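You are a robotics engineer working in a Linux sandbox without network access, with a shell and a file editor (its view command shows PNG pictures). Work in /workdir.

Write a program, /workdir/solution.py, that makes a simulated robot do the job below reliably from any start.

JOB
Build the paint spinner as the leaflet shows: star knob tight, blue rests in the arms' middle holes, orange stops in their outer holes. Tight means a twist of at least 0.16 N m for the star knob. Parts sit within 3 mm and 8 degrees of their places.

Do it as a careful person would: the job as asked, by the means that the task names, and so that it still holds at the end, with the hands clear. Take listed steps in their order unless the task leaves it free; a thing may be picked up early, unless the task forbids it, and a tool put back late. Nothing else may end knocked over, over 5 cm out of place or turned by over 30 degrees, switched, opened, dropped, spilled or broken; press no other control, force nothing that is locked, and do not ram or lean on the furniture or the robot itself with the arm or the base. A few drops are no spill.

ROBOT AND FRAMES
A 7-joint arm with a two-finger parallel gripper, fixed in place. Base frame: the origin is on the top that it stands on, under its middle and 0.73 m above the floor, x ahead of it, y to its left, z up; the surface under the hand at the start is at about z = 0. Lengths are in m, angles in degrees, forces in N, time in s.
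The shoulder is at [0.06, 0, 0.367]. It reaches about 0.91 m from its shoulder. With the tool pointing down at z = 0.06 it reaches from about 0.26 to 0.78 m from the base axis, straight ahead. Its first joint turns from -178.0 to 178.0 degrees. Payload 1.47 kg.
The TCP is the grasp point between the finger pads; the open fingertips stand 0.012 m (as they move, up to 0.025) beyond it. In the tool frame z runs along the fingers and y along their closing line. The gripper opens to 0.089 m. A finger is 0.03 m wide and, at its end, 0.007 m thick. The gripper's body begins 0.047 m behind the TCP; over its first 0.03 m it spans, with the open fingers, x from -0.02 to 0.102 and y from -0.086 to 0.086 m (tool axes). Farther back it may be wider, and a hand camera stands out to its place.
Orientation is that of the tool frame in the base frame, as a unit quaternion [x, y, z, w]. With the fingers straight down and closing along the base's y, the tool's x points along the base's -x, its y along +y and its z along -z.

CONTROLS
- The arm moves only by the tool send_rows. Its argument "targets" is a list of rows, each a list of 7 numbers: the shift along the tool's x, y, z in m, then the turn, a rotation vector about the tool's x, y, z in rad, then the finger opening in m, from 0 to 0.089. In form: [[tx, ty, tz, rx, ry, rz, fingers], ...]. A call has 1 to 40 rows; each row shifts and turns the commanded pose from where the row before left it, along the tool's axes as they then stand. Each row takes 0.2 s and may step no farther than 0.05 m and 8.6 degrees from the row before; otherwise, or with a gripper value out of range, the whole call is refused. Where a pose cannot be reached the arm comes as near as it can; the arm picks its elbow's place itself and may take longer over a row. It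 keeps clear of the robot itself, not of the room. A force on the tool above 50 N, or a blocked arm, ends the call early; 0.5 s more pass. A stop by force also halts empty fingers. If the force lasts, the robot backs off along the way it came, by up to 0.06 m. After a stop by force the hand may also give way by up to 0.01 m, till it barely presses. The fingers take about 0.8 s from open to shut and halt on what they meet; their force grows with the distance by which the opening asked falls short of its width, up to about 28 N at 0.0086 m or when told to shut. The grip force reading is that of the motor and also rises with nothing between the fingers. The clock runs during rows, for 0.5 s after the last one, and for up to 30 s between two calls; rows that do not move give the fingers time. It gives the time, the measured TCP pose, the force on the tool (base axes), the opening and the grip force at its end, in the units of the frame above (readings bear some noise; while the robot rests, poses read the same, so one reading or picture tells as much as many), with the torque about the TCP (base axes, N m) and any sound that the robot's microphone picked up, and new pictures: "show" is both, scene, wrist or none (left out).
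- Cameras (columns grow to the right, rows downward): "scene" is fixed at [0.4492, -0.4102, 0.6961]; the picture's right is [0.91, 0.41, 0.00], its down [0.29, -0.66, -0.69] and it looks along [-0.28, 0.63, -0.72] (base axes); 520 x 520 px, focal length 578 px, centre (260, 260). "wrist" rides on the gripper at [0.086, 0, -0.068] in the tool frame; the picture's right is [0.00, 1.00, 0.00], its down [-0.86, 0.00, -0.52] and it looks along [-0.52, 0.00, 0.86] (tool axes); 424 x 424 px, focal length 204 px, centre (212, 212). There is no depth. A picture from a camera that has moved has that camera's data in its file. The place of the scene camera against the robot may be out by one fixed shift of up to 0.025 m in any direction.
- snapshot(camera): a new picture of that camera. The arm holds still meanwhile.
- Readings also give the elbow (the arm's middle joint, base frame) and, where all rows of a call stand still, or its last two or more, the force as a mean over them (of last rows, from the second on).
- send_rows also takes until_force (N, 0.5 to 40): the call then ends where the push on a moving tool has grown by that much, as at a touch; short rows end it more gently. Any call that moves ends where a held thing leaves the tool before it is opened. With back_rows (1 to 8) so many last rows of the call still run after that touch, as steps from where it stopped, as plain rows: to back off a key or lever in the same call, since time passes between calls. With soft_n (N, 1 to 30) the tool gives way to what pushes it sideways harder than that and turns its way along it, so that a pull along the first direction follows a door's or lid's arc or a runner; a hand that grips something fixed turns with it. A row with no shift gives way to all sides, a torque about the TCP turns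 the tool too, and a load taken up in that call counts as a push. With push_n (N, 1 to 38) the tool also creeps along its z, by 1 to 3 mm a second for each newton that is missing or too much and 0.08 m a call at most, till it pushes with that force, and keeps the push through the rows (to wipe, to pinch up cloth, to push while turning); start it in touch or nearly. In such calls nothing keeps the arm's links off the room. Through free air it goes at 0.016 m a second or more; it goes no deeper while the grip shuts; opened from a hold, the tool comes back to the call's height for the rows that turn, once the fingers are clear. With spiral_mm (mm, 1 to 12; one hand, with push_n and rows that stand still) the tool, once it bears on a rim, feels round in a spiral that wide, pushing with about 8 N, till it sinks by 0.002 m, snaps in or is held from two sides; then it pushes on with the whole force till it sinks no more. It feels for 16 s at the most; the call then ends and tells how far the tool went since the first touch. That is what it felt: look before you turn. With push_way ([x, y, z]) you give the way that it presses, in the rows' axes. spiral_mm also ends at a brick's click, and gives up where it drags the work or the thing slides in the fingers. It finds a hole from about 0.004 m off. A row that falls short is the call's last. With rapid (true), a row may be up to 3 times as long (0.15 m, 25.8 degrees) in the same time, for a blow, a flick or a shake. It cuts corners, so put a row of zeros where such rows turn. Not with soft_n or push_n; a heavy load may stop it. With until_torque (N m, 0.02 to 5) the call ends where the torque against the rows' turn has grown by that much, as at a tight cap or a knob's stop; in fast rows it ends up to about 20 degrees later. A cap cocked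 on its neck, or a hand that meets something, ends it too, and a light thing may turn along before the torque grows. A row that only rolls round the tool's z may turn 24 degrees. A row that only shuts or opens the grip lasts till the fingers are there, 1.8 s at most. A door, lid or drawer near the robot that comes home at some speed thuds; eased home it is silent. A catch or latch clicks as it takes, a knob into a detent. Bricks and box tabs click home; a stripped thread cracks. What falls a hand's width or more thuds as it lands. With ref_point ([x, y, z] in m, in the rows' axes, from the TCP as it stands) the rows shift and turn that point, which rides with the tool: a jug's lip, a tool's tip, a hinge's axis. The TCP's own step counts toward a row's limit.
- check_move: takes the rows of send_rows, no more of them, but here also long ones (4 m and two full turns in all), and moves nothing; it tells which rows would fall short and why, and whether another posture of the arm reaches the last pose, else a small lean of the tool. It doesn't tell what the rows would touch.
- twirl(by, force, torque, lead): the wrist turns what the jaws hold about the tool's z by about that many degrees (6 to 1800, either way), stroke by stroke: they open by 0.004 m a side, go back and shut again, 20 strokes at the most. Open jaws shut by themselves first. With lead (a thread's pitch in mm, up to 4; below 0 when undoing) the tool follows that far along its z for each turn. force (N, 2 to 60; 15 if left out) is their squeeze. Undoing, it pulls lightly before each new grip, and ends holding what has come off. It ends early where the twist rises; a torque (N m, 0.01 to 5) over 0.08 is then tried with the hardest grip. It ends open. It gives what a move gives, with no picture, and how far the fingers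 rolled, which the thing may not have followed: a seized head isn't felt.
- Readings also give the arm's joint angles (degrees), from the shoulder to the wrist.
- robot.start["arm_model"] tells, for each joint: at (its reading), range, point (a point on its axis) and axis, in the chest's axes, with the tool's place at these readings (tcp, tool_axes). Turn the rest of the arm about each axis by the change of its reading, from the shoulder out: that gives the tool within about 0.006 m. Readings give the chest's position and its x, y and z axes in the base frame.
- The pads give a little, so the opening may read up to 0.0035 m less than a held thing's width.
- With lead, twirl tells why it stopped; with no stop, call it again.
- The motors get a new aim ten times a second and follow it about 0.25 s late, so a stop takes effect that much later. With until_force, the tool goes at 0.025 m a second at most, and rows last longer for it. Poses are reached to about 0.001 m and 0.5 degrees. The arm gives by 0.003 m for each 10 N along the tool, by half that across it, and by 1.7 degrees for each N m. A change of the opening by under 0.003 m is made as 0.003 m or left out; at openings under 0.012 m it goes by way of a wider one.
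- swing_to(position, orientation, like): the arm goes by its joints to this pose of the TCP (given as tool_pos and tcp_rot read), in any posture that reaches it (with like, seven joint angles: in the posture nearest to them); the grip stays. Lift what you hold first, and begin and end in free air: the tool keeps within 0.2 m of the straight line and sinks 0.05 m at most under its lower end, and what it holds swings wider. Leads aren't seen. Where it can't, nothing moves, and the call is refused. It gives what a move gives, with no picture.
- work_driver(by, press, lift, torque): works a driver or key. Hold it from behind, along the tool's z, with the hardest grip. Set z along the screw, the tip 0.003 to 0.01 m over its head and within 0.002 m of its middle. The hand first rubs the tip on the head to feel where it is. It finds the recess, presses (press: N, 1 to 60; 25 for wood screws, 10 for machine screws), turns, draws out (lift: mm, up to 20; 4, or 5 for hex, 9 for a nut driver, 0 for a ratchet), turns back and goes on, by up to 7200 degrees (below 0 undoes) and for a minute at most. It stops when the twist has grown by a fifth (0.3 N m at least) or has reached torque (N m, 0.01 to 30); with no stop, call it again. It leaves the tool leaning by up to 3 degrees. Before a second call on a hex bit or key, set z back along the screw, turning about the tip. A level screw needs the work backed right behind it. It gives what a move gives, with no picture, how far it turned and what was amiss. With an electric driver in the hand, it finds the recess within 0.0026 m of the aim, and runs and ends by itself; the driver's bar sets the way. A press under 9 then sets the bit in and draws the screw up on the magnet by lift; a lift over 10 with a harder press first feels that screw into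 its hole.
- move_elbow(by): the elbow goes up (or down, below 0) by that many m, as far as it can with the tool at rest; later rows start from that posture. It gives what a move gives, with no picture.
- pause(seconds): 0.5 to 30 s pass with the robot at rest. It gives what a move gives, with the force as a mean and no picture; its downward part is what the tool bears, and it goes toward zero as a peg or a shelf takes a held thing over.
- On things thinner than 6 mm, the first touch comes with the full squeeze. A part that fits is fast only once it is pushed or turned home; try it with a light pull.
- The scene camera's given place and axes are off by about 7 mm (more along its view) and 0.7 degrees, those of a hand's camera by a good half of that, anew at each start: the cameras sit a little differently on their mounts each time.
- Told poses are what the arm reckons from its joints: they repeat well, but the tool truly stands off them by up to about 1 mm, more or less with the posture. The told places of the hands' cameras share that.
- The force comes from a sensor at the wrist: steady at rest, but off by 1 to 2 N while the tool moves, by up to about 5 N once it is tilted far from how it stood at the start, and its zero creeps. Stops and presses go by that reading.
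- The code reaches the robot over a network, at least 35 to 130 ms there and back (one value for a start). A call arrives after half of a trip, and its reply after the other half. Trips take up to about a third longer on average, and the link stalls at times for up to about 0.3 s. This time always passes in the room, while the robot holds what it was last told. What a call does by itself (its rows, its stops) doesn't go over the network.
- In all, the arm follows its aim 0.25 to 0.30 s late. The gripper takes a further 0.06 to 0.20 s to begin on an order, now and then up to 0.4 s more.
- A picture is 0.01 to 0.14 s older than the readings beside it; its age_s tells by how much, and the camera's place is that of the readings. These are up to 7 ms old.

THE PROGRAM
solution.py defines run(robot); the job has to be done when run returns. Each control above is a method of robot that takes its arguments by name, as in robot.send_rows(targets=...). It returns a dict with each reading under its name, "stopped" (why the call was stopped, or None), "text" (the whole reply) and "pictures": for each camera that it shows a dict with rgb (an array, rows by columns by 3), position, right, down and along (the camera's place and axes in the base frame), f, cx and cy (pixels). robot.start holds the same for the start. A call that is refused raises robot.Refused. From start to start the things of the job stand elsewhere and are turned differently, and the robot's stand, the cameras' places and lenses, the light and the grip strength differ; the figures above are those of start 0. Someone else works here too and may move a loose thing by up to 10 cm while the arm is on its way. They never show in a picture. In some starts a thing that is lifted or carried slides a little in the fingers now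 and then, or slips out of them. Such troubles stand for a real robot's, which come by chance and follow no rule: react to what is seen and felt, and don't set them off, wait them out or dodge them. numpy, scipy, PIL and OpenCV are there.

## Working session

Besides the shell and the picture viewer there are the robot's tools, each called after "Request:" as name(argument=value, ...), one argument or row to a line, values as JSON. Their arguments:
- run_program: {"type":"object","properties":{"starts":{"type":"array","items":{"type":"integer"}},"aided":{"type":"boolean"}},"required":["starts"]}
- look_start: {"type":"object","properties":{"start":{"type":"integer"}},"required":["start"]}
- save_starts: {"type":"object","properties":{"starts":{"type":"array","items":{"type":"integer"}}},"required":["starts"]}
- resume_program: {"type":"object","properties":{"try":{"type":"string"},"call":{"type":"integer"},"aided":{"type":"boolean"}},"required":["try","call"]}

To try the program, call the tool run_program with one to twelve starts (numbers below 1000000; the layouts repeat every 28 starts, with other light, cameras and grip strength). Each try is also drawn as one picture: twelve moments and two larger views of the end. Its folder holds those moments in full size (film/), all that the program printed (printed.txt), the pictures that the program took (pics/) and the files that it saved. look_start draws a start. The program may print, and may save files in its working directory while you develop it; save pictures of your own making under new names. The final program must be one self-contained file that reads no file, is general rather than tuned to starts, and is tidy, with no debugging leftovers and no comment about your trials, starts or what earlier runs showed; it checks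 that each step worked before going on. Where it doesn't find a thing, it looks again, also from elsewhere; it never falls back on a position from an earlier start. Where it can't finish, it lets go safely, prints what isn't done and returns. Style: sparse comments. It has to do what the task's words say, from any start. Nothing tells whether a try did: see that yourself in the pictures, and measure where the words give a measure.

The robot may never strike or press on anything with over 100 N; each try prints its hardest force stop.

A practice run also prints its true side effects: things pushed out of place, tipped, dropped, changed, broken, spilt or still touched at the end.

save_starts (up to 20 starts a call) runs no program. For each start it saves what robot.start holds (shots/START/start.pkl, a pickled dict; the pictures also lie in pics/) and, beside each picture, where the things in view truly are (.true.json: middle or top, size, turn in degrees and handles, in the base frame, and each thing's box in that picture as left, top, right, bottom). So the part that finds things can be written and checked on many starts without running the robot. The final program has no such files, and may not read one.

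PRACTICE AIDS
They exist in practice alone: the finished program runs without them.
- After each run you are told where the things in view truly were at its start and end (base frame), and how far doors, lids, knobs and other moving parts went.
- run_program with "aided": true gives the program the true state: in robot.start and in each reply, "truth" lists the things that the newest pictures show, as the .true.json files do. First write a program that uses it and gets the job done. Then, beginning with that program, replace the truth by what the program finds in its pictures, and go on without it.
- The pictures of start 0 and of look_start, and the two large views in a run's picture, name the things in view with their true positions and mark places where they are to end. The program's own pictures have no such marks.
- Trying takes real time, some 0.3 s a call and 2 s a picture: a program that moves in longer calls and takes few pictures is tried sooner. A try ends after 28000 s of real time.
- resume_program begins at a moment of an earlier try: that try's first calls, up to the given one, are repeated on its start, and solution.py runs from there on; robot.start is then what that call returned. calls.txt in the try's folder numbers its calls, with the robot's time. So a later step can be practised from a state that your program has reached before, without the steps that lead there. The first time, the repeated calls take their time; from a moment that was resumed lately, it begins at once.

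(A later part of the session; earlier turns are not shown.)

```bash
cd /workdir; cat src/c_shapes.py src/d_match.py
```

```text
# ---------------------------------------------------------------- the things' shapes

def circle(sides):
    return heading(np.arange(sides) * 2 * np.pi / sides)[:, :2] / np.cos(np.pi / sides) ** 0.7


def rectangle(a, b):
    return np.array([(a, b), (-a, b), (-a, -b), (a, -b)])


def loft(outline, profile, T=np.eye(4), spacing=0.003):
    """Edge samples of an outline that is scaled and raised by each (scale, z) of the profile.

    A sample holds its point, the stretch of edge it stands for, and the normals of the two faces there.
    """
    rings = np.array([np.c_[outline * scale, np.full(len(outline), z)] for scale, z in profile])
    beside = np.roll(rings, -1, 1)
    faces = unit(np.cross(beside[1:] - rings[:-1], rings[1:] - beside[:-1]))
    widening, rise = np.diff(profile, axis=0).T
    faces[rise == 0] = -np.sign(widening[rise == 0, None, None]) * Z
    edges = np.concatenate([np.stack([rings[1:-1], beside[1:-1], faces[:-1], faces[1:]], 2),
                            np.stack([rings[:-1], rings[1:], np.roll(faces, 1, 1), faces], 2)])
    samples = []
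    for start, end, one, other in edges.reshape(-1, 4, 3):
        count = max(1, round(norm(end - start) / spacing))
        if one @ other < 0.9999:
            samples += [(start + (end - start) * (i + 0.5) / count, (end - start) / count, one, other)
                        for i in range(count)]
    samples = np.array(samples) @ T[:3, :3].T
    samples[:, 0] += T[:3, 3]
    return samples


def prism(outline, z0, z1, **options):
    return loft(outline, [(0, z0), (1, z0), (1, z1), (0, z1)], **options)


def mouth(radius, z, way, x=0.0):
    """The rim of a hole that opens upward (way 1) or downward (way -1)."""
    rim = loft(circle(16), [(radius * 1.1, z), (radius, z), (radius, z - way * 1e-5)][::way], pose((x, 0, 0)))
    return rim[norm(rim[:, 1]) > 1e-4]


class Shape:
    """A kind of thing: its colour, its edges for the pictures, and its solids for hiding and collisions."""

    def __init__(self, name, colour, solids, *edges, turns=0):
        self.name, self.colour, self.solids, self.turns = name, colour, solids, turns
        self.points, self.stretch, self.one, self.other = np.concatenate(edges).transpose(1, 0, 2)
        self.sharp = (self.one * self.other).sum(1) < np.cos(rad(28))
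        self.height = self.points[:, 2].max()
        self.radius = norm(self.points[:, :2]).max()
        self.middle = Z * self.height / 2
        self.balls = np.array([[*solid.T[:3, 3], np.hypot(solid.half[0], solid.half[2])] for solid in solids[:2]])


def make_hub():
    post = np.r_[[(0.0143, 0.0143)], 0.0275 * heading(rad(np.linspace(31.3, 58.7, 4)))[:, :2]]
    quarters = [spin(Z, k * np.pi / 2) for k in range(4)]
    body = prism(circle(48) * 0.0275, 0, 0.022)
    body = body[(body[:, 0, 2] < 0.0219) | (np.abs(body[:, 0, :2]).min(1) < 0.0143)]
    posts = np.concatenate([prism(post, 0.022, 0.031, T=T) for T in quarters])
    posts = posts[(posts[:, 0, 2] > 0.0221) | (norm(posts[:, 0, :2]) < 0.027)]
    solids = [cylinder(0.0275, 0, 0.022)]
    solids += [box((0.0143, 0.0143, 0.021), (0.0205, 0.0205, 0.031)).moved(T) for T in quarters]
    return Shape("hub", "metal", solids, body, posts, mouth(0.0063, 0.022, 1), mouth(0.0063, 0, -1), turns=4)


def make_arm():
    """With its notch up."""
    side = np.array([(0.125, 0), (0.125, 0.014), (0.0145, 0.014), (0.0145, 0.007)])
    side = np.r_[side, side[::-1] * (-1, 1)]
    body = prism(side, -0.014, 0.014, T=spin(X, np.pi / 2), spacing=0.005)
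    holes = [mouth(0.0041, z, way, sign * x) for x in HOLES for sign in (1, -1) for z, way in ((0.014, 1), (0, -1))]
    solids = [box((-0.125, -0.014, 0), (0.125, 0.014, 0.007)), box((0.0145, -0.014, 0), (0.125, 0.014, 0.014)),
              box((-0.125, -0.014, 0), (-0.0145, 0.014, 0.014))]
    return Shape("arm", "wood", solids, body, mouth(0.0063, 0.007, 1), mouth(0.0063, 0, -1), *holes, turns=2)


def make_knob():
    angle = np.arange(48) * np.pi / 24
    star = heading(angle)[:, :2] * (0.0155 + 0.0034 * ((1 + np.cos(6 * angle)) / 2) ** 1.3)[:, None]
    return Shape("star knob", "dark", [cylinder(0.0105, 0, 0.012), cylinder(0.0163, 0.0125, 0.0243)],
                 loft(circle(24), [(0, 0), (0.0105, 0), (0.0105, 0.0115), (0.012, 0.0115)]), mouth(0.004, 0, -1),
                 loft(star, [(0.8, 0.0115), (1, 0.0133), (1, 0.0217), (0.85, 0.0243), (0, 0.0243)]), turns=6)


def make_peg(name, colour, solids, top):
    profile = [(0, 0), (0.003, 0), (0.004, 0.001), (0.004, PIN), (top[0][0], PIN), *top, (0, top[-1][1])]
    return Shape(name, colour, [cylinder(0.004, 0, PIN + 0.001), *solids], loft(circle(24), profile))


HOLES, PIN = (0.05, 0.08, 0.11), 0.012
FOOT = Shape("foot", "dark", [cylinder(0.08, 0, 0.01), cylinder(0.0195, 0, 0.026), cylinder(0.006, 0, 0.073),
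                              cylinder(0.004, 0, 0.086)],
             loft(circle(64), [(0, 0), (0.08, 0), (0.08, 0.01), (0, 0.01)]),
             loft(circle(24), [(0.03, 0.01), (0.0215, 0.01), (0.019, 0.026), (0.006, 0.026), (0.006, 0.072),
                               (0.004, 0.074), (0.004, 0.085), (0.003, 0.086), (0, 0.086)]))
BEARING = Shape("bearing", "metal", [cylinder(0.017, 0, 0.01)],
                prism(circle(36) * 0.017, 0, 0.01), mouth(0.0062, 0.01, 1), mouth(0.0062, 0, -1))
HUB, ARM, KNOB = make_hub(), make_arm(), make_knob()
ARM_OVER = pose(2 * ARM.middle, X * np.pi)
ARM.balls = balls((-0.112, 0, 0.007), (0.112, 0, 0.007), 0.016, 13)
REST = make_peg("blue rest", "blue",
                [cylinder(0.011, PIN, 0.0253), cylinder(0.007, PIN, 0.029), cylinder(0.003, PIN, 0.034)],
                [(0.011, 0.0253), (0.003, 0.034)])
STOP = make_peg("orange stop", "orange", [cylinder(0.008, PIN, 0.048)], [(0.0079, 0.047), (0.0068, 0.048)])
PARTS_BOARD = Shape("parts board", "green", [box((-0.14, -0.095, 0), (0.14, 0.095, 0.008))],
                    prism(rectangle(0.14, 0.095), 0, 0.008, spacing=0.008), turns=2)
PEG_BOARD = Shape("peg board", "board", [box((-0.103, -0.055, 0), (0.103, 0.055, 0.008)),
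                                         box((-0.088, -0.04, 0), (0.088, 0.04, 0.022))],
                  prism(rectangle(0.103, 0.055), 0, 0.008, spacing=0.008),
                  prism(rectangle(0.088, 0.04), 0.008, 0.022, spacing=0.008), turns=2)
LEAFLET_WIDTH, LEAFLET_TOP, LEAFLET_SLOPE = 0.42, 0.268, rad(60)
LEANING = spin(Y, -LEAFLET_SLOPE)
LEAFLET = Shape("leaflet", "metal", [],
                prism(rectangle(0.149, LEAFLET_WIDTH / 2), -0.002, 0, T=LEANING @ pose(X * 0.154), spacing=0.008))
GROUNDED = (FOOT, PARTS_BOARD, PEG_BOARD)
STUD_TOP = 0.086
SEAT = {BEARING: 0.026, HUB: 0.036, ARM: 0.058, KNOB: 0.073, REST: 0.06, STOP: 0.06}  # the underside's height, mounted


# ---------------------------------------------------------------- matching shapes to pictures

def ramp(value, low, high):
    return np.clip((value - low) / (high - low), 0, 1)


# hue from and to, saturation at which a colour begins and is full, brightness under which it fades
HUES = {"orange": (10, 21, 0.36, 0.56, 12), "wood": (24, 42, 0.13, 0.24, 45), "green": (95, 175, 0.08, 0.18, 8),
        "blue": (200, 226, 0.36, 0.68, 3), "red": (-12, 5, 0.3, 0.45, 15), "yellow": (42, 58, 0.42, 0.55, 15),
        "bluish": (195, 240, 0.1, 0.38, 5)}


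def likeness(colour, rgb):
    """How well each pixel suits a colour, from 0 to 1."""
    if colour == "board":
        return np.maximum(likeness("green", rgb), likeness("wood", rgb))
    hsv = cv2.cvtColor(rgb.reshape(1, -1, 3), cv2.COLOR_RGB2HSV).reshape(rgb.shape) if rgb.size else rgb
    hue, chroma, value = hsv[..., 0], hsv[..., 1] * hsv[..., 2], hsv[..., 2]
    if colour in HUES:
        low, high, pale, full, dim = HUES[colour]
        beyond = np.abs(wrap(hue - (low + high) / 2, 360)) - (high - low) / 2
        like = ramp(beyond, 2 + (high - low) / 5, 0) * ramp(chroma / (value + dim), pale, full)
        return like * (1 - likeness("yellow", rgb)) if colour == "wood" else like
    if colour == "dark":
        return ramp(np.log(value + chroma + 5), np.log(250), np.log(15))
    return ramp(chroma / (value + 40), 0.27, 0.12) * (1 - likeness("green", rgb))


def grey_balance(pictures):
    """Channel gains that make the pictures' light, pale areas grey."""
    rgb = np.concatenate([picture["rgb"][::4, ::4].reshape(-1, 3) for picture in pictures]).astype(float)
    rgb, gains = rgb[(rgb.mean(1) > 95) & (rgb.max(1) < 245)], np.ones(3)
    for share in (0.6, 0.7, 0.8, 0.87):
        pale = rgb[(rgb * gains).min(1) > share * (rgb * gains).max(1)]
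        if len(pale) > 100:
            gains = np.median(pale.mean(1, keepdims=True) / pale, 0)
    return gains


def balanced(raw, gains):
    """A picture in true colours; where a pale, warm area is burnt out, its red is made up from its green and blue."""
    rgb = np.float32(raw * gains)
    red, green, blue = rgb.transpose(2, 0, 1)
    warmth = np.minimum(green - blue, raw[..., 1] - raw[..., 2]).clip(0) * ramp(blue / (green + 1), 0.55, 0.68)
    red += ramp(raw[..., 0], 244, 252) * np.maximum(green + 0.8 * warmth - red, 0)
    return rgb


class Sight:
    """What the wrist camera can see from a tool pose. `mount` is its pose on the tool, shared by all sights."""

    def __init__(self, picture, tool, opening, mount):
        self.tool, self.mount = tool, mount
        self.hand = [solid.moved(tool) for solid in hand_solids(opening)]
        self.f, self.centre = picture["f"], np.array([picture["cx"], picture["cy"]]) - 0.5

    @property
    def camera(self):
        return self.tool @ self.mount

    def pixels(self, points):
        """Where points appear, and whether that is within the picture."""
        local = (points - self.camera[:3, 3]) @ self.camera[:3, :3]
        uv = self.f * local[..., :2] / np.maximum(local[..., 2:], 1e-3)
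        return uv + self.centre, np.all(np.abs(uv) < self.centre - 4, -1) & (local[..., 2] > 0.02)

    def sees(self, points, blockers):
        free, eye = self.pixels(points)[1], self.camera[:3, 3]
        if free.any():
            flat = points[free]
            middle = flat.mean(0)
            sight, spread = np.linspace(eye, middle, 30), norm(flat - middle).max() + 0.015
            for solid in self.hand + blockers:
                if solid.distance(sight).min() < spread:
                    free[free] = ~solid.hides(points[free], eye, 0.0003 if solid in self.hand else -0.0012)
        return free


class View(Sight):
    def __init__(self, picture, tool, opening, mount, balance):
        super().__init__(picture, tool, opening, mount)
        rgb = balanced(np.float32(picture["rgb"]), balance)
        self.fine, self.coarse = cv2.GaussianBlur(rgb, (0, 0), 0.6), cv2.GaussianBlur(rgb, (0, 0), 1.2)

    def colours(self, uv, coarse=False):
        flat = np.float32(uv).reshape(-1, 2)
        padded = np.resize(flat, (len(flat) // 512 + 1, 512, 2))
        found = cv2.remap(self.coarse if coarse else self.fine, padded, None, cv2.INTER_LINEAR,
                          borderMode=cv2.BORDER_REPLICATE)
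        return found.reshape(-1, 3)[:len(flat)].reshape(uv.shape[:-1] + (3,))


def contrast(change):
    grey = change.mean(-1, keepdims=True)
    return grey[..., 0] ** 2 + 1.5 * ((change - grey) ** 2).sum(-1)


class Match:
    """The picture's edges beside a shape's edges, for several poses of the shape at once."""

    def __init__(self, shape, poses, view, blockers, reach):
        camera = view.camera
        eyes = np.einsum("hji,hj->hi", poses[:, :3, :3], camera[:3, 3] - poses[:, :3, 3])
        front = [eyes @ normal.T > (normal * shape.points).sum(1) for normal in (shape.one, shape.other)]
        h, i = np.nonzero((front[0] != front[1]) | (front[0] & shape.sharp))
        for solid in shape.solids:
            free = ~solid.hides(shape.points[i], eyes[h], -0.0004)
            h, i = h[free], i[free]
        points = np.einsum("nij,nj->ni", poses[h, :3, :3], shape.points[i]) + poses[h, :3, 3]
        free = view.sees(points, blockers)
        h, i, points = h[free], i[free], points[free]
        outline = front[0][h, i] != front[1][h, i]

        ray = (points - camera[:3, 3]) @ camera[:3, :3]
        turn = camera[:3, :3].T @ poses[h, :3, :3]
        stretch, outward = (np.einsum("nij,nj->ni", turn, v) for v in (shape.stretch[i], shape.one[i] + shape.other[i]))
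        across = np.cross(ray, stretch)
        length = norm(across[:, :2]) + 1e-12
        across *= (np.where((across * outward).sum(1) < 0, -1, 1) / length)[:, None]
        self.pose, self.points, self.uv = h, points, view.pixels(points)[0]
        self.slope = view.f / ray[:, 2:] * across @ camera[:3, :3].T
        self.weight = np.minimum(view.f * length / ray[:, 2] ** 2, 6) * np.where(outline, 1, 0.5)
        self.offset, self.support = self.scan(shape.colour, view, across[:, :2], outline, reach)

    def scan(self, colour, view, normal, outline, reach):
        step = 1 if reach <= 4 else reach / 4
        steps = np.arange(-np.ceil(reach / step) - 2, np.ceil(reach / step) + 3) * step
        line = self.uv[:, None] + steps[:, None] * normal[:, None]
        aside = 0.8 * step * normal[:, None, ::-1] * (1, -1)
        left, right = view.colours(line + aside, step > 1.4), view.colours(line - aside, step > 1.4)
        rgb = (left + right) / 2
        change = contrast(rgb[:, 2:] - rgb[:, :-2]) - contrast(left - right)[:, 1:-1]
        edge = np.sqrt(np.maximum(change, 0))
        before, here, after = edge[:, :-2], edge[:, 1:-1], edge[:, 2:]
        offset = steps[2:-2] + step * np.clip((after - before) / (4 * here - 2 * before - 2 * after + 1e-9), -0.5, 0.5)
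        faint = 0.1 * (rgb[:, 2:-2].mean(-1) + 40)
        support = here ** 2 / (here ** 2 + faint ** 2) * (here >= np.maximum(before, after))
        like = likeness(colour, rgb)
        if colour == "dark":
            like = ramp(like - like.min(1, keepdims=True), 0.03, 0.15)
        inside = (likeness("bluish", rgb) if colour == "blue" else like)[:, :-4]  # blur pales blue
        outside = like[:, 4:]
        support *= np.where(outline[:, None], (0.2 + 0.8 * inside) * (1 - 0.6 * outside * (colour != "metal")),
                            0.3 + 0.7 * np.maximum(inside, outside))
        best = np.argmax(support * np.exp(-(offset / reach) ** 2 * 1.5), 1)[:, None]
        return np.take_along_axis(offset, best, 1)[:, 0], np.take_along_axis(support, best, 1)[:, 0]

    def trust(self, scale):
        return self.weight * self.support / (1 + (self.offset / scale) ** 2) ** 2

    def totals(self, count):
        """For each pose, the length of edge that the picture bears out and the length that should show."""
        borne = self.weight * self.support * np.exp(-(self.offset / 1.2) ** 2)
        return np.array([np.bincount(self.pose, values, count) for values in (borne, self.weight)])


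def stiffness(shift, turn, frame=np.eye(4)):
    """How firmly a pose is believed, from its spreads along and about the frame's axes."""
    axes = np.kron(np.eye(2), frame[:3, :3])
    return axes @ np.diag(np.r_[np.ones(3) * shift, np.ones(3) * turn] ** -2.0) @ axes.T


def nudged(shape, poses, steps):
    middle = carry(poses, shape.middle[None])[..., 0, :]
    return pose(middle + steps[..., :3], steps[..., 3:]) @ shifted(poses, -middle)


def refine(shape, starts, views, blockers, belief, reaches):
    """Draws the poses onto the pictures' edges, searching by each reach in turn (pixels)."""
    poses = starts
    for reach in reaches:
        middle = carry(poses, shape.middle[None])[:, 0]
        drift = np.c_[middle - carry(starts, shape.middle[None])[:, 0], turn_of(poses @ np.swapaxes(starts, 1, 2))]
        A, b = np.tile(belief, (len(starts), 1, 1)), -drift @ belief
        for view in views:
            match = Match(shape, poses, view, blockers, reach)
            J = np.c_[match.slope, np.cross(match.points - middle[match.pose], match.slope)]
            weighted = J * (match.trust(0.6 * reach) / reach ** 2)[:, None]
            np.add.at(A, match.pose, weighted[:, :, None] * J[:, None])
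            np.add.at(b, match.pose, weighted * match.offset[:, None])
        poses = nudged(shape, poses, 1.2 * np.linalg.solve(A, b[..., None])[..., 0])
    return poses


def fit(shape, start, views, blockers, belief, reaches=(3, 2, 2)):
    return refine(shape, start[None], views, blockers, belief, reaches)[0]


def judge(shape, poses, views, blockers):
    """For each pose, the share of its edges that the views bear out, and a merit for choosing among poses."""
    borne, due = sum(Match(shape, poses, view, blockers, 2).totals(len(poses)) for view in views)
    sunk = np.maximum(0, -0.003 - (poses[:, 2, :3] @ shape.points.T).min(1) - poses[:, 2, 3])
    return borne / (due + 15), borne - (0.4 + 20 * sunk) * due


def agreement(shape, T, views, blockers):
    return judge(shape, T[None], views, blockers)[0][0]
```

```bash
cd /workdir; cat src/e_find.py src/g_holds.py
```

```text
# ---------------------------------------------------------------- finding things

CELL = 0.0025


class Plan:
    """Several views laid over each other on level planes, as seen from above."""

    def __init__(self, views, blockers, low=(-0.4, -0.9), high=(0.95, 0.9)):
        self.views, self.low = views, np.array(low)
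        self.size = tuple(np.int32((np.array(high) - low) / CELL))
        self.weights, self.likes = [], {}
        for view in views:
            side, eye = len(view.fine), view.camera[:3, 3]
            uv = np.mgrid[1.5:side:4, 1.5:side:4].T
            rays = np.dstack([(uv - view.centre) / view.f, np.ones(uv.shape[:2])]) @ view.camera[:3, :3].T
            depth = (eye[2] - 0.015) / np.maximum(-rays[..., 2], 1e-3)
            seen = view.sees(eye + rays * depth[..., None], blockers) & (unit(rays)[..., 2] < -0.5)
            weight = cv2.erode(np.float32(seen / depth * unit(rays)[..., 2] ** 2), np.ones((3, 3)))
            self.weights.append(cv2.resize(weight, (side, side)))

    def spread(self, view, image, z):
        to_camera = inverse(view.camera)[:3] @ [[CELL, 0, self.low[0]], [0, CELL, self.low[1]], [0, 0, z], [0, 0, 1]]
        lens = np.array([[view.f, 0, view.centre[0]], [0, view.f, view.centre[1]], [0, 0, 1]])
        return cv2.warpPerspective(image, lens @ to_camera, self.size, flags=cv2.INTER_LINEAR | cv2.WARP_INVERSE_MAP)

    def mean(self, layers, z):
        """The weighted mean of one flattened layer per view, zero where nothing is seen, and where that is."""
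        weights = [self.spread(view, weight, z) for view, weight in zip(self.views, self.weights)]
        total = sum(weights) + 0.2
        return sum(weight * layer for weight, layer in zip(weights, layers)) / total, 1 - 0.2 / total

    def colour(self, colour, z):
        if colour not in self.likes:
            self.likes[colour] = [np.float32(likeness(colour, view.fine)) for view in self.views]
        return self.mean([self.spread(view, like, z) for view, like in zip(self.views, self.likes[colour])], z)

    def edges(self, z):
        return self.mean([edge_directions(self.spread(view, view.fine, z)) for view in self.views], z)[0]

    def place(self, row, column, z):
        return np.array([self.low[0] + column * CELL, self.low[1] + row * CELL, z])


def edge_directions(rgb):
    """Edges as complex numbers of up to unit size, turned by twice their normal's angle."""
    across, down, third = cv2.Sobel(rgb, -1, 1, 0), cv2.Sobel(rgb, -1, 0, 1), np.full(3, 1 / 3, np.float32)
    field = (across ** 2 - down ** 2) @ third + 2j * ((across * down) @ third)
    return field / (np.abs(field) + (0.5 * (rgb @ third + 40)) ** 2)


def grid_round(radius):
    span = np.arange(-int(radius / CELL) - 1, int(radius / CELL) + 2) * CELL
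    return span + 1j * span[:, None]


def filtered(image, kernel):
    kernel = np.float32(kernel / np.abs(kernel).sum())
    return cv2.filter2D(np.float32(image), -1, kernel, borderType=cv2.BORDER_CONSTANT)


def share(colour_map, patch):
    like, seen = colour_map
    return filtered(like, patch) / (filtered(seen, patch) + 0.05)


def edge_share(edges, outline):
    """How well edge directions agree with an outline that is given in the same way."""
    return sum(filtered(part(edges), part(outline)) * np.abs(part(outline)).sum()
               for part in (np.real, np.imag)) / np.abs(outline).sum()


def bar_responses(shape, plan):
    length, width = shape.points[:, :2].max(0)
    woods = {z: plan.colour("wood", z) for z in ((0.02, 0.05, 0.075) if shape is ARM else (0.02,))}
    green = plan.colour("green", 0.008)
    for (z, wood), yaw in itertools.product(woods.items(), rad(np.arange(0, 180, 4 if shape is ARM else 6))):
        at = grid_round(shape.radius + 0.02) * np.exp(-1j * yaw)
        beyond = np.maximum(np.abs(at.real) - length, np.abs(at.imag) - width)
        inside, round_it = beyond < 0, np.abs(beyond - 0.011) < 0.007
        if shape is ARM:
            yield filtered(wood[0], inside) - 1.5 * share(wood, round_it), z - 0.005, yaw
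            continue
        if shape is PEG_BOARD:
            response = np.minimum(share(wood, beyond < -0.015), 1.5 * share(green, inside & (beyond > -0.013)))
        else:
            response = np.minimum(share(wood, inside) + filtered(green[0], inside), 3 * filtered(green[0], inside))
        yield response - share(green, round_it), shape.height / 2, yaw


def disc_responses(shape, plan):
    radius = 0.0165 if shape is KNOB else shape.radius
    at = grid_round(radius + 0.016)
    heights = {FOOT: (0.01,), HUB: (0.02, 0.03), BEARING: (0.009, 0.017), KNOB: (0.015, 0.028)}
    for z in heights.get(shape, (0.01, 0.024, 0.038)):
        like, round_it = plan.colour(shape.colour, z), np.abs(np.abs(at) - radius - 0.01) < 0.004
        response = share(like, np.abs(at) < 0.9 * radius)
        if shape is KNOB:
            sides = [share(like, round_it & ((at * 1j ** k).real > 0.7 * np.abs(at))) for k in range(4)]
            response = 5 * (response - (np.max(sides, 0) + np.median(sides, 0)) / 2)
        else:
            response -= share(like, round_it)
        if shape in heights:
            ring = np.exp(-((np.abs(at) - radius) / 0.002) ** 2 + 2j * np.angle(at))
            response = 0.4 * response + edge_share(plan.edges(z), ring)
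        yield response, {FOOT: 0.043, HUB: z - 0.006, BEARING: z - 0.004, KNOB: z - 0.005}.get(shape, z), 0.0
    if shape in (HUB, BEARING):  # rolled onto its rim
        edges, half = plan.edges(1.8 * radius), min(shape.height / 2, 0.012)
        for yaw in rad(np.arange(7.5, 180, 15)):
            along, across = np.abs([(at / np.exp(1j * yaw)).real, (at / np.exp(1j * yaw)).imag])
            ends = np.exp(-((along - radius) / 0.002) ** 2) * (across < half)
            faces = np.exp(-((across - half) / 0.002) ** 2) * (along < 0.8 * radius)
            yield edge_share(edges, (ends - faces) * np.exp(2j * yaw)), radius, 0.0


def spots(shape, plan, count):
    """The likeliest places for the middle of a shape, best first."""
    best, where = -1, 0
    for response, z, yaw in (bar_responses if shape.turns == 2 else disc_responses)(shape, plan):
        best, where = np.maximum(best, response), np.where(response > best, z + 1j * yaw, where)
    found = []
    while len(found) < count and best.max() > 0.15:
        row, column = np.unravel_index(best.argmax(), best.shape)
        found.append((pose(plan.place(row, column, where[row, column].real), Z * where[row, column].imag), best.max()))
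        apart = np.maximum(shape.points[:, :2].max(0), 0.02) / CELL
        cv2.ellipse(best, ((float(column), float(row)), 2 * apart, np.degrees(where[row, column].imag)), -1, -1)
    return found


def attitudes(shape, height):
    """The ways a shape may lie, about its middle at that height."""
    if shape is ARM:
        level = [pose(X * x, X * rad(roll))
                 for roll in (0, 30, 90, 150, 180, 210, 270, 330) for x in (-0.012, 0, 0.012)]
        propped = [pose(Z * (0.009 + 0.12 * pitch - height)) @ spin(Y, way * pitch) @ spin(X, rad(roll))
                   for pitch in (0.1, 0.22, 0.36, 0.52) for way in (1, -1) for roll in (0, 90, 180, 270)]
        return np.array(level + propped)
    if shape in GROUNDED:
        return np.array([pose(way / 150, Z * yaw) for way in (0 * X, X, -X, Y, -Y) for yaw in (0, 0.05, -0.05)])
    tilts = {0: 1, 22: 5, 60: 9, 90: 12, 125: 9, 180: 1}
    spins = np.arange(3) * 2 * np.pi / 3 / shape.turns if shape.turns else [0]
    tipped = [spin(heading(2 * np.pi * k / count), rad(tilt)) for tilt, count in tilts.items() for k in range(count)]
    return np.array([T @ spin(Z, angle) for T in tipped for angle in spins] + [shifted(spin(Z, angle), Z * rise)
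                    for rise in (-0.008, 0, 0.008) for angle in np.r_[spins, spins + np.mean(spins) / 2]])


def levelled(shape, T):
    """The pose turned about the shape's middle till its axis is plumb."""
    up = T[:3, 2] * np.sign(T[2, 2])
    return nudged(shape, T, np.r_[0, 0, 0, unit(np.cross(up, Z)) * np.arccos(min(up[2], 1))])


def upturned(shape, T):
    """The pose turned upside down, about its middle or about another point of its body."""
    return nudged(shape, T, np.array([np.r_[T[:3, 2] * rise, T[:3, 0] * np.pi] for rise in np.arange(-3, 5) * 0.003]))


def identify(shape, spot, views, blockers):
    """The pose that the views bear out best, with the shape's middle near a spot, and its agreement."""
    starts = spot @ attitudes(shape, spot[2, 3]) @ pose(-shape.middle)
    distance = min(norm(view.camera[:3, 3] - spot[:3, 3]) for view in views)
    wide = np.clip(1.7 / distance, 4.5, 10)
    belief = stiffness(0.012, 0.01 if shape in GROUNDED else 0.25)
    belief[5, 5] = 0.25 ** -2
    poses = refine(shape, starts, views, blockers, belief, (wide, 0.7 * wide, 4, 3))
    if shape is ARM:  # its long sides and some of its holes also match farther along, and on its other face
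        slid = poses[judge(shape, poses, views, blockers)[1].argmax()] @ pose(np.outer(np.arange(-10, 11) * 0.006, X))
        poses = np.r_[poses, refine(shape, np.r_[slid, slid @ ARM_OVER], views, blockers, belief, (4, 3, 3))]
    poses = poses[np.argsort(-judge(shape, poses, views, blockers)[1])[:6]]
    shakes = np.r_[np.zeros((1, 6)), np.eye(6)[:3] * 0.003, np.eye(6)[:3] * -0.003]
    others = poses[1:] if shape in GROUNDED else np.r_[poses[1:], upturned(shape, poses[0])]
    poses = np.r_[others, nudged(shape, poses[0], shakes)]
    poses = refine(shape, poses, views, blockers, belief, (4, 3, 3, 2, 2))
    scores, merits = judge(shape, poses, views, blockers)
    best, score = poses[merits.argmax()], scores[merits.argmax()]
    if shape is BEARING and best[2, 2] < 0:
        best = nudged(shape, best, np.r_[0, 0, 0, best[:3, 0] * np.pi])
    if abs(best[2, 2]) > np.cos(rad(12)):
        level = fit(shape, levelled(shape, best), views, blockers, stiffness(0.005, (1e-3, 1e-3, 0.2)))
        level_score = agreement(shape, level, views, blockers)
        if level_score > score - 0.04:
            best, score = level, level_score
    witnesses = sum(ramp(view.sees(carry(best, shape.points), blockers).mean(), 0.15, 0.4) for view in views)
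    return best, score * min(1, witnesses / 2)  # slivers and single views prove little


def raised_features(views):
    """Points above the table, triangulated from the features that the views share."""
    sift, features, points = cv2.SIFT_create(contrastThreshold=0.02), [], []
    for view in views:
        grey = np.uint8(np.minimum(view.fine.mean(-1), 255))
        keys, marks = sift.detectAndCompute(cv2.resize(grey, None, fx=2, fy=2), None)
        if len(keys) > 10:
            uv = (np.array([key.pt for key in keys]) - 0.5) / 2
            rays = unit(np.c_[(uv - view.centre) / view.f, np.ones(len(uv))]) @ view.camera[:3, :3].T
            features.append((view.camera[:3, 3], rays, unit(np.sqrt(marks))))
    for (eye, rays, marks), (other_eye, other_rays, other_marks) in itertools.combinations(features, 2):
        base = other_eye - eye
        fits = np.abs(unit(np.cross(base, rays)) @ other_rays.T) < 0.02
        kinship = np.where(fits, marks @ other_marks.T, 0)
        i = np.flatnonzero((kinship.argmax(0)[kinship.argmax(1)] == np.arange(len(rays))) & (kinship.max(1) > 0.88))
        a, b = rays[i], other_rays[kinship.argmax(1)[i]]
        cos = (a * b).sum(1)
        along = (a @ base - cos * (b @ base)) / (1 - cos ** 2 + 1e-9)
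        at = eye + a * along[:, None]
        points.append(at[(cos < 0.98) & (along > 0.1) & (along < 0.9) & (at[:, 2] > 0.045) & (at[:, 2] < LEAFLET_TOP)])
    return np.concatenate(points + [np.zeros((0, 3))])


def leaning_planes(points):
    """The frames of the planes that lean like the leaflet and hold most points at most heights, with those points."""
    backs = heading(rad(np.arange(360)))
    for _ in range(4):
        depths = backs @ points.T - points[:, 2] / np.tan(LEAFLET_SLOPE)
        steps, counts = np.int32(250 * depths + 250).clip(0, 499), np.zeros((360, 500, 12), np.float32)
        np.add.at(counts, (np.arange(360)[:, None], steps, np.int32(40 * points[:, 2])), 1)
        votes = np.sqrt(cv2.filter2D(counts, -1, np.float32([[1, 2, 2, 2, 1]]))).sum(-1)
        way, step = np.unravel_index(votes.argmax(), votes.shape)
        on_it = np.abs(depths[way] - (step + 0.5) / 250 + 1) < 0.008
        if on_it.sum() >= 12 and np.ptp(points[on_it, 2]) > 0.07:
            yield spin(Z, rad(way)) @ pose(X * np.median(depths[way, on_it])), points[on_it]
        points = points[~on_it]


def fit_leaflet(frame, points, views, blockers):
    """How well the views bear out the leaflet's outline on a plane, its frame, and where its two ends may be."""
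    side = np.sort(carry(inverse(frame), points)[:, 1])
    side = side[np.abs(side - side[len(side) // 2]) < LEAFLET_WIDTH]
    first, last = np.quantile(side, (2 / len(points), 1 - 2 / len(points)))
    low, high = min(first - 0.02, last - LEAFLET_WIDTH + 0.005), max(last + 0.02, first + LEAFLET_WIDTH - 0.005)
    starts = frame @ pose(np.outer(np.arange(low - 0.004, high - LEAFLET_WIDTH + 0.005, 0.004) + LEAFLET_WIDTH / 2, Y))
    belief = stiffness((0.003, 0.002, 0.001), (0.003, 0.003, 0.02))
    poses = refine(LEAFLET, starts, views, blockers, belief, (5, 4, 3, 2))
    scores = judge(LEAFLET, poses, views, blockers)[0]
    if scores.max() > 0.5:
        return scores.max(), poses[scores.argmax()], np.array([-1, 1]) * (LEAFLET_WIDTH / 2 + 0.004)
    return scores.max(), frame, (low, high)


def find_leaflet(views, blockers, least=0.3):
    """The standing leaflet and the wall behind it as solids; empty if it isn't seen."""
    for frame, points in leaning_planes(raised_features(views)):
        score, frame, (low, high) = fit_leaflet(frame, points, views, blockers)
        if score >= least:
            solids = [box((-0.01, low, -0.05), (0.31, high, 0.003)).moved(LEANING),
                      box((0.08, low, 0), (0.2, high, 0.13)), box((0.15, low, 0), (0.2, high, LEAFLET_TOP))]
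            solids += [box((0, -1, 0), (1, 1, 1)).moved(pose((0.2, end, 0), Z * rad(skew)))
                       for end, skew in ((low, -10), (high, 10))]
            return [solid.moved(frame) for solid in solids]
    return []


def find_cloths(plan):
    """Boxes round the heaps of coloured cloth, level by level."""
    solids = []
    for z in (0.02, 0.05, 0.08):
        cloth = cv2.blur(plan.colour("red", z)[0] + plan.colour("yellow", z)[0], (5, 5))
        heap = cv2.morphologyEx(np.uint8(cloth > 0.6), cv2.MORPH_OPEN, np.ones((9, 9)))
        for contour in cv2.findContours(heap, cv2.RETR_EXTERNAL, cv2.CHAIN_APPROX_SIMPLE)[0]:
            (column, row), size, angle = cv2.minAreaRect(contour)
            if z == 0.02 or any(solid.distance(plan.place(row, column, z - 0.03)) < 0 for solid in solids):
                half = np.r_[np.array(size) * CELL * 0.43, 0.02]
                solids.append(Solid(pose(plan.place(row, column, z), Z * rad(angle)), half))
    return solids


class Thing:
    """A thing on the table; once it is mounted, `base` is the thing that it rides on."""

    def __init__(self, shape, T, sure=True):
        self.shape, self.T, self.sure = shape, T, sure
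        self.home, self.base, self.tries, self.cornered = T, None, 0, 0

    @property
    def middle(self):
        return carry(self.T, self.shape.middle[None])[0]

    @property
    def solids(self):
        return [solid.moved(self.T) for solid in self.shape.solids]


def solids_of(things, *but):
    return [solid for thing in things if thing not in but for solid in thing.solids]


def calibrate(mount, things, views, blockers, reaches):
    """Adjusts the camera's mount and the things' poses together till all views agree."""
    for reach in reaches:
        A, b = np.zeros((6 * len(things) + 6,) * 2), np.zeros(6 * len(things) + 6)
        A[:6, :6] = stiffness((0.002, 0.002, 0.005), 0.006)
        error = inverse(CAMERA) @ mount
        b[:6] = -A[:6, :6] @ np.r_[error[:3, 3], turn_of(error)]
        for k, thing in enumerate(things, 1):
            own, others = np.r_[6 * k:6 * k + 6], blockers + solids_of(things, thing)
            A[np.ix_(own, own)] += stiffness(0.004, 0.03)
            if thing.shape in GROUNDED:
                ground = np.array([0, 0, 0.0005 ** -2, 0.002 ** -2, 0.002 ** -2, 0])
                A[own, own] += ground
                b[own] += ground * np.r_[-thing.T[:3, 3], np.cross(thing.T[:3, 2], Z)]
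            for view in views:
                match, camera = Match(thing.shape, thing.T[None], view, others, reach), view.camera
                borne, due = match.weight @ match.support, match.weight.sum()
                if borne > 0.35 * due:
                    J = np.c_[-match.slope @ camera[:3, :3],
                              np.cross(match.slope, match.points - camera[:3, 3]) @ camera[:3, :3],
                              match.slope, np.cross(match.points - thing.middle, match.slope)]
                    weighted, both = J.T * match.trust(0.6 * reach) / reach ** 2, np.r_[:6, own]
                    A[np.ix_(both, both)] += weighted @ J
                    b[both] += weighted @ match.offset
        steps = 1.2 * np.linalg.solve(A, b).reshape(-1, 6)
        mount[:] = mount @ pose(steps[0, :3], steps[0, 3:])
        for thing, step in zip(things, steps[1:]):
            thing.T = nudged(thing.shape, thing.T, step)


def clearest(views, point, blockers):
    probes = point + np.r_[np.eye(3), -np.eye(3)] * 0.012
    return sorted(views, key=lambda view: -view.sees(probes, blockers).mean() / norm(view.camera[:3, 3] - point))[:4]


def discover(shape, plan, known, blockers, count, refuted=()):
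    """Up to so many new things of a shape in the plan's views, best first; refuted ones count against their places."""
    found, best = [], 0
    likely = count + sum(thing.shape is shape for thing in [*known, *refuted]) + 3
    for rank, (T, response) in enumerate(spots(shape, plan, likely + 7)):
        if rank >= likely and sum(score > 0.45 for _, score, _ in found) >= count:
            break
        doubt = 0.6 ** sum(thing.shape is shape and norm(thing.middle - T[:3, 3]) < 0.025 for thing in refuted)
        taken = crowded(Thing(shape, shifted(T, Z * 0.004) @ pose(-shape.middle)), known)
        in_reach = norm(T[:3, 3] - SHOULDER) < 0.87 and STAND[1].distance(T[:3, 3]) > 0.01
        if in_reach and not taken and (len(found) < count or response > 0.5 * best):
            T, score = identify(shape, T, clearest(plan.views, T[:3, 3], blockers), blockers + solids_of(known))
            if score > 0.22 and -0.01 < Thing(shape, T).middle[2] < 0.13:
                found.append((doubt * (response + score), doubt * score, Thing(shape, T, score > 0.35)))
                best = max(best, doubt * response)
    new = []
    for _, _, thing in sorted(found, key=lambda entry: -entry[0]):
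        if len(new) < count and not crowded(thing, known + new):
            new.append(thing)
    return new


def crowded(thing, things):
    """Whether another thing takes up the room that this one would need."""
    boards = (PARTS_BOARD, PEG_BOARD)
    if thing.shape in boards:
        return any(solid.distance(thing.middle) < 0.04 for solid in solids_of(t for t in things if t.shape in boards))
    core = carry(thing.T, thing.shape.middle + np.outer((0, 0.08, -0.08) if thing.shape is ARM else (0,), X))
    gaps = [solid.distance(core) + (0.003 if other.shape in boards else -0.003)
            for other in things for solid in other.solids]
    return np.median(np.min(gaps, 0, initial=1)) < 0


# ---------------------------------------------------------------- choosing how to hold a thing

WIDTH = {BEARING: 0.034, HUB: 0.055, ARM: 0.028, KNOB: 0.035, REST: 0.022, STOP: 0.016}
BANDS = {BEARING: (0, 0.01), HUB: (0, 0.022), KNOB: (0.013, 0.022), REST: (PIN, 0.0253), STOP: (PIN, 0.047)}
BITES = {BEARING: (0.005,), HUB: (0.011,), KNOB: (0.0175,), REST: (0.018, 0.022), STOP: (0.027, 0.038)}
ARM_REACH, END_GRIP, LOW_RISE = 0.125, 0.1, 0.006
SPINS = spin(Z, rad(np.arange(0, 360, 15)))


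def grips_on(width, point, x, depth, azimuth, lean):
    """Poses in the tool frame that put a point of the thing between the pads, that deep behind their tips."""
    return pose(np.c_[x, 0 * x, fingertip(width) - depth]) @ inverse(pointing_down(point, azimuth, lean))


def round_holds(width, band, heights, azimuths=(0,)):
    """Grips, and their costs, on a round body that the pads can touch within a band along its axis."""
    height, x, depth, azimuth, lean = grid(heights, (0, -0.005, 0.005, -0.01, 0.01), (0.0005, 0.003, 0.007),
                                           azimuths, rad(np.arange(-180, 180, 15)))
    grips = grips_on(width, np.outer(height, Z), x, depth, azimuth, lean)
    axis = carry(grips, np.outer(np.linspace(*band, 40), Z))
    behind = fingertip(width) - axis[..., 2]
    inset = np.minimum(0.0155 - np.abs(axis[..., 0]), behind) * (behind < 0.022)
    length, inset = (inset > 0.0005).mean(1) * np.ptp(band), inset.max(1)
    firm = (length > 0.004) & (inset > 0.0035)
    return grips[firm], 0.01 / length[firm] + 0.008 / inset[firm] + 40 * np.abs(x[firm])


def holds_on(shape):
    if shape is ARM:
        along, depth, azimuth, side, lean = grid((0.045, 0.06, 0.08, 0.105), (0.0045, 0.002, -0.0005),
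                                                 (0, np.pi), (0, np.pi), rad([0, -8, 8, -16, 16]))
        grips = grips_on(WIDTH[ARM], np.outer(along, X) + shape.middle, 0 * along, depth, azimuth, side + lean)
        return grips, 60 * (along - 0.045) + 200 * (0.0045 - depth) + 3 * np.abs(lean) + 1.5 * (grips[:, 0, 3] < 0)
    return round_holds(WIDTH[shape], BANDS[shape], BITES[shape], rad(np.arange(0, 90, 15)) if shape is HUB else (0,))


def end_holds():
    """Grips on an arm's end with the fingers leaning toward its middle."""
    x, depth, azimuth, side, lean = grid((0, 0.005, 0.01), (0.003, 0.006), (0, np.pi), (0, np.pi),
                                         rad([0, 15, 30, 45, 60]))
    way = np.cos(azimuth) * np.cos(side)
    point = np.outer(np.cos(side), Z * 0.002) + X * END_GRIP + ARM.middle
    grips = grips_on(WIDTH[ARM], point, x * way, depth, azimuth, side - lean * way)
    return grips, 60 * x + 100 * (0.006 - depth) + 3 * np.cos(lean)


def edge_holds():
    """Grips across the thickness of an arm that stands on its side."""
    along, depth, azimuth, side, lean = grid((0.035, 0.06, 0.09), [-0.003], (0, np.pi), (0, np.pi), rad([0, -12, 12]))
    grips = grips_on(ARM.height, np.outer(along, X), 0 * along, depth, azimuth, side + lean)
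    return grips @ spin(X, np.pi / 2) @ pose(-ARM.middle), 60 * along + 3 * np.abs(lean)


def pinches(shape, T, azimuth):
    """Grips on a thing just as it lies, closing across the azimuth, with their costs and width."""
    points = carry(T, shape.points)
    across = points @ heading(azimuth + np.pi / 2)
    touches = np.array([points[np.abs(across - end) < 0.0005].mean(0) for end in (across.min(), across.max())])
    x, depth, turn, lean = grid((0, -0.005, 0.005, -0.01, 0.01), (0.002, 0.006, 0.012), (0, np.pi),
                                rad(np.arange(-75, 76, 15)))
    width = np.ptp(across)
    grips = grips_on(width, touches.mean(0), x, depth, azimuth + turn, lean)
    on_pads = carry(grips, touches)
    firm = np.all((np.abs(on_pads[..., 0]) < 0.014) & (on_pads[..., 2] < fingertip(width) - 0.0015), 1)
    return grips[firm] @ T, (40 * np.abs(x) + 100 * (0.012 - depth))[firm], width


def spare_holds(shape, T):
    """Sets of grips, with their costs and width, that serve to get a thing out of a corner."""
    if shape is ARM:
        return [(*holds_on(ARM), WIDTH[ARM]), (*end_holds(), WIDTH[ARM]), (*edge_holds(), ARM.height)]
    turns = rad([0, 90, 15, -15, 75, -75, 30, -30, 60, -60, 45, -45])
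    return [(*holds_on(shape), WIDTH[shape])] + [pinches(shape, T, bearing_of(T[:3, 2]) + turn) for turn in turns]


def held_end(T):
    return carry(T, ARM.middle + [X * END_GRIP])[0]


def laying_down(tool, grip, spot):
    """Tool poses that swing a standing arm down about its lower end, along the spot's x."""
    pivot = held_end(tool @ grip)
    height = pivot[2] - spot[2, 3]
    radius = max(height, END_GRIP + ARM_REACH - 0.003)
    angles = np.linspace(np.arccos(height / radius), np.arccos(0.012 / radius), 15)
    arc = radius * (np.outer(np.sin(angles), spot[:3, 0]) + np.outer(np.cos(angles), Z))
    upright = unit(np.cross(tool[:3, 2], -Z)) * np.arccos(-tool[2, 2])
    return (pose(pivot + arc - arc[0], np.outer(np.linspace(0, 1, len(arc)), upright)) @ shifted(tool, -pivot))[1:]


def alike(shape, T):
    """The poses in which a thing looks the same to the fingers."""
    if shape in (ARM, HUB):
        return T @ SPINS[::len(SPINS) // shape.turns]
    across = carry(inverse(T), np.array([Z, 0 * Z]))
    poses = T @ spin(Z, bearing_of(across[0] - across[1]) * (abs(T[2, 2]) < 0.99)) @ SPINS
    return np.r_[poses, poses @ pose(2 * shape.middle, X * np.pi)] if shape is BEARING else poses


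def way_out(tools, rise):
    """The hand leaves a place straight up by the rise, and then up and back; from under things, only back."""
    lifted = shifted(tools, Z * rise)
    return lifted, shifted(lifted, 0.04 * unit(Z * (rise > LOW_RISE) - tools[..., :3, 2]))


class Access:
    """The cost of having the hand on a thing, for each of its places and each grip."""

    def __init__(self, width, places, grips, solids, rise, costs=0.0, least=0.0012, steep=0.2):
        self.width, self.places, self.rise, self.least = width, places, rise, least
        self.solids = STAND + [TABLE] + solids
        self.tools = places[:, None] @ inverse(grips)
        down, aslant = -self.tools[..., 2, 2], np.abs(self.tools[..., 2, 1])
        self.cost = np.reshape(costs, (-1, 1)) + 3 * (1 - down) + 2 * aslant
        self.cost[(down <= steep) | (aslant >= 0.6)] = np.inf
        self.checked = np.zeros(len(grips), bool)
        self.opening, self.q = np.full(self.cost.shape, width + 0.007), np.zeros(self.cost.shape + (7,))

    def gaps(self, tools, spheres):
        return clearance(carry_balls(tools, spheres), self.solids, 0.02)

    def check(self, batch):
        """Adds, for some of the grips, what the room and the arm's reach make them cost."""
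        self.checked[batch] = True
        narrow, wide = self.width + 0.007, self.width + 0.014
        shut, ajar, spread, body = finger_balls(self.width), finger_balls(narrow), finger_balls(wide), hand_balls(wide)
        whole_hand = np.r_[spread, body]

        def live():
            place, grip = np.nonzero(np.isfinite(self.cost[:, batch]))
            return place, batch[grip]

        for spheres, share, least, ample in ((np.r_[shut, ajar], 0, self.least, 0.003),
                                             (body, 0, 0.005, 0.02),
                                             (np.r_[ajar, body], 0.4, self.least, 0.004),
                                             (whole_hand, 1, self.least, 0.005)):
            i = live()
            gap = self.gaps(shifted(self.tools[i], share * self.rise * Z), spheres)
            self.cost[i] += np.where(gap < least, np.inf, 2 * ramp(gap, ample, least) ** 2)
        i = live()
        if not len(i[0]):
            return
        tools = self.tools[i]
        gap = np.minimum(self.gaps(tools, spread), self.gaps(shifted(tools, 0.4 * self.rise * Z), spread))
        roomy = gap > np.minimum(0.002, self.gaps(tools, ajar) - 0.0003)
        self.opening[i] = np.where(roomy, wide, narrow)
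        lifted, away = way_out(tools, self.rise)
        q, fine = postures(tools)
        cost = strain(q) + 1.5 * ~roomy
        fine &= clearance(link_balls(q), self.solids) > 0.008
        for T in (lifted, away):
            q, reached = postures(T, q)
            fine &= reached
        fine &= (self.gaps(away, whole_hand) > 0.006) & (clearance(link_balls(q), self.solids) > 0.008)
        self.cost[i] += np.where(fine, cost + strain(q), np.inf)
        self.q[i] = q

    def above(self, i):
        return way_out(self.tools[i], self.rise)[0]

    def best(self, grip):
        return self.cost[:, grip].argmin(), grip


def cheapest(costs, *ends):
    """The grip that costs least over all ends of a carry, or None if none serves them all."""
    def totals():
        return costs + sum(end.cost.min(0) + ~end.checked for end in ends)

    while np.isfinite(totals().min()):
        unchecked = ~np.all([end.checked for end in ends], 0)
        order = np.argsort(totals())
        if not unchecked[order[0]]:
            return order[0]
        batch = order[unchecked[order]][:16]
        for end in ends:
            end.check(batch[np.isfinite(totals()[batch]) & ~end.checked[batch]])
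    return None
```

```bash
cd /workdir; for s in 116 123 125 131; do grep -h "twirl" runs/051_start$s/log.txt | cut -c1-260; echo; done; grep -n -B4 -A14 "Trying again" runs/051_start126/log.txt | cut -c1-190; grep -h REFUSED runs/051_start123/log.txt | cut -c1-200 | head -4
```

```text
   twirl [0.2568, 0.2145, 0.1124] 0.0515 fingers rolled: 720.0; strokes: 6
   twirl [0.2569, 0.2137, 0.1109] 0.0512 fingers rolled: 720.0; strokes: 6
   stop 226 twirl the twist at the wrist rose to the torque asked fo [0.7, -0.3, 0.2] [0.2567, 0.2144, 0.1075]
   twirl [0.2567, 0.2144, 0.1075] 0.0515 fingers rolled: 674.0; strokes: 7; stopped: the twist at the wrist rose to the torque asked for

   twirl [0.2465, 0.2174, 0.1124] 0.0516 fingers rolled: 720.0; strokes: 6
   twirl [0.2473, 0.2185, 0.111] 0.0508 fingers rolled: 720.0; strokes: 6
   stop 234 twirl the twist at the wrist rose to the torque asked fo [0.2, 0.0, -0.3] [0.2473, 0.2182, 0.1077]
   twirl [0.2473, 0.2182, 0.1077] 0.0508 fingers rolled: 675.0; strokes: 7; stopped: the twist at the wrist rose to the torque asked for

   twirl [0.4384, -0.0295, 0.1132] 0.0503 fingers rolled: 720.0; strokes: 6
   twirl [0.4385, -0.03, 0.1106] 0.0503 fingers rolled: 720.0; strokes: 6
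   stop 239 twirl the twist at the wrist rose to the torque asked fo [-0.1, 0.6, -0.7] [0.4375, -0.0292, 0.1082]
   twirl [0.4375, -0.0292, 0.1082] 0.0513 fingers rolled: 640.0; strokes: 6; stopped: the twist at the wrist rose to the torque asked for

   twirl [0.2586, 0.216, 0.1135] 0.0508 fingers rolled: 720.0; strokes: 6
   twirl [0.2583, 0.2157, 0.1115] 0.0508 fingers rolled: 720.0; strokes: 6
   stop 268 twirl the twist at the wrist rose to the torque asked fo [0.0, -0.2, -0.6] [0.2586, 0.2155, 0.1095]
   twirl [0.2586, 0.2155, 0.1095] 0.0508 fingers rolled: 653.0; strokes: 7; stopped: the twist at the wrist rose to the torque asked for

30-[139 219s]  identify arm 2 0.81 err [0.2 0.6 0.2] tilt 0/0 yaw -0.5 true [-11. 427.  15.]
31-[143 224s]  confirm err [0.4 0.7 0.6] tilt 0/0 yaw -0.4 true [-11. 427.  15.]
32-[148 231s]  grasp arm tool az 45 lean -0 side -8 grip [45.4  0.  29.1] pitch -0.0 w 0.0289
33-   stop 151 send_rows stopped in row 2: the held thing left the tool; th [-0.3, 0.4, 0.1] [-0.0135, 0.3912, 0.0971]
34:>>> Trying again: the arm stopped on its way: stopped in row 2: the held thing left the tool; the commanded pose is now the measured one
35-[166 250s]  spinner 6 True err [-0.2 -0.2  0.9] tilt 0/0|err [ 0.4 -0.3 -0.2] tilt 0/0 yaw -0.3
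36-[171 259s]  spinner 2 True err [-0.1 -0.1  0.7] tilt 0/0|err [ 0.7 -0.2  0.1] tilt 0/0 yaw -0.2
37-[175 267s]  spinner 4 True err [-0.1 -0.4  1. ] tilt 0/0|err [ 0.5 -0.3 -0. ] tilt 1/0 yaw -0.1
38-[175 267s] inspected 0 0
39-[175 267s] stock {} leaflet 5 cloths 7
40-[179 284s]  identify arm 2 0.80 err [ 0.3 -0.2  0.1] tilt 0/0 yaw -0.0 true [ 12. 427.  15.]
41-[183 289s]  confirm err [-0.  -0.1  0.1] tilt 0/0 yaw -0.1 true [ 12. 427.  15.]
42-[187 295s]  grasp arm tool az 45 lean -0 side 8 grip [44.8 -0.  32. ] pitch 0.0 w 0.0285
43-[193 302s]  in hand 0.65 err [ 0.1 -0.3 -0.2] tilt 0/6 yaw -0.1 tool az 60 lean -0 side 0 grip [44.6 -0.1 32.4] pitch -0.0 w 0.0285
44-[193 302s]  spinner 1 True err [-0.5 -0.3  0.7] tilt 0/0|err [-0.1 -0.1  0.6] tilt 1/0 yaw -0.4
45-[221 334s]  lower True -1.1 [-0.2, 0.0, -0.3] [ 0. -0.  0.]
46-[228 342s]  spinner 2 True err [-0.1 -0.4  0.7] tilt 0/0|err [-0.1  0.6 -0.1] tilt 0/0 yaw -0.4
47-[228 342s]  seat arm -0.4 0.78 err [0.2 0.6 0.3] tilt 0/0 yaw 0.2 true [258. 215.  65.]
48-[228 342s] MOUNTED arm
   REFUSED 244 swing_to it found no way there; nothing moved
   REFUSED 250 swing_to it found no way there; nothing moved
   REFUSED 253 swing_to it found no way there; nothing moved
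   REFUSED 259 swing_to it found no way there; nothing moved
```

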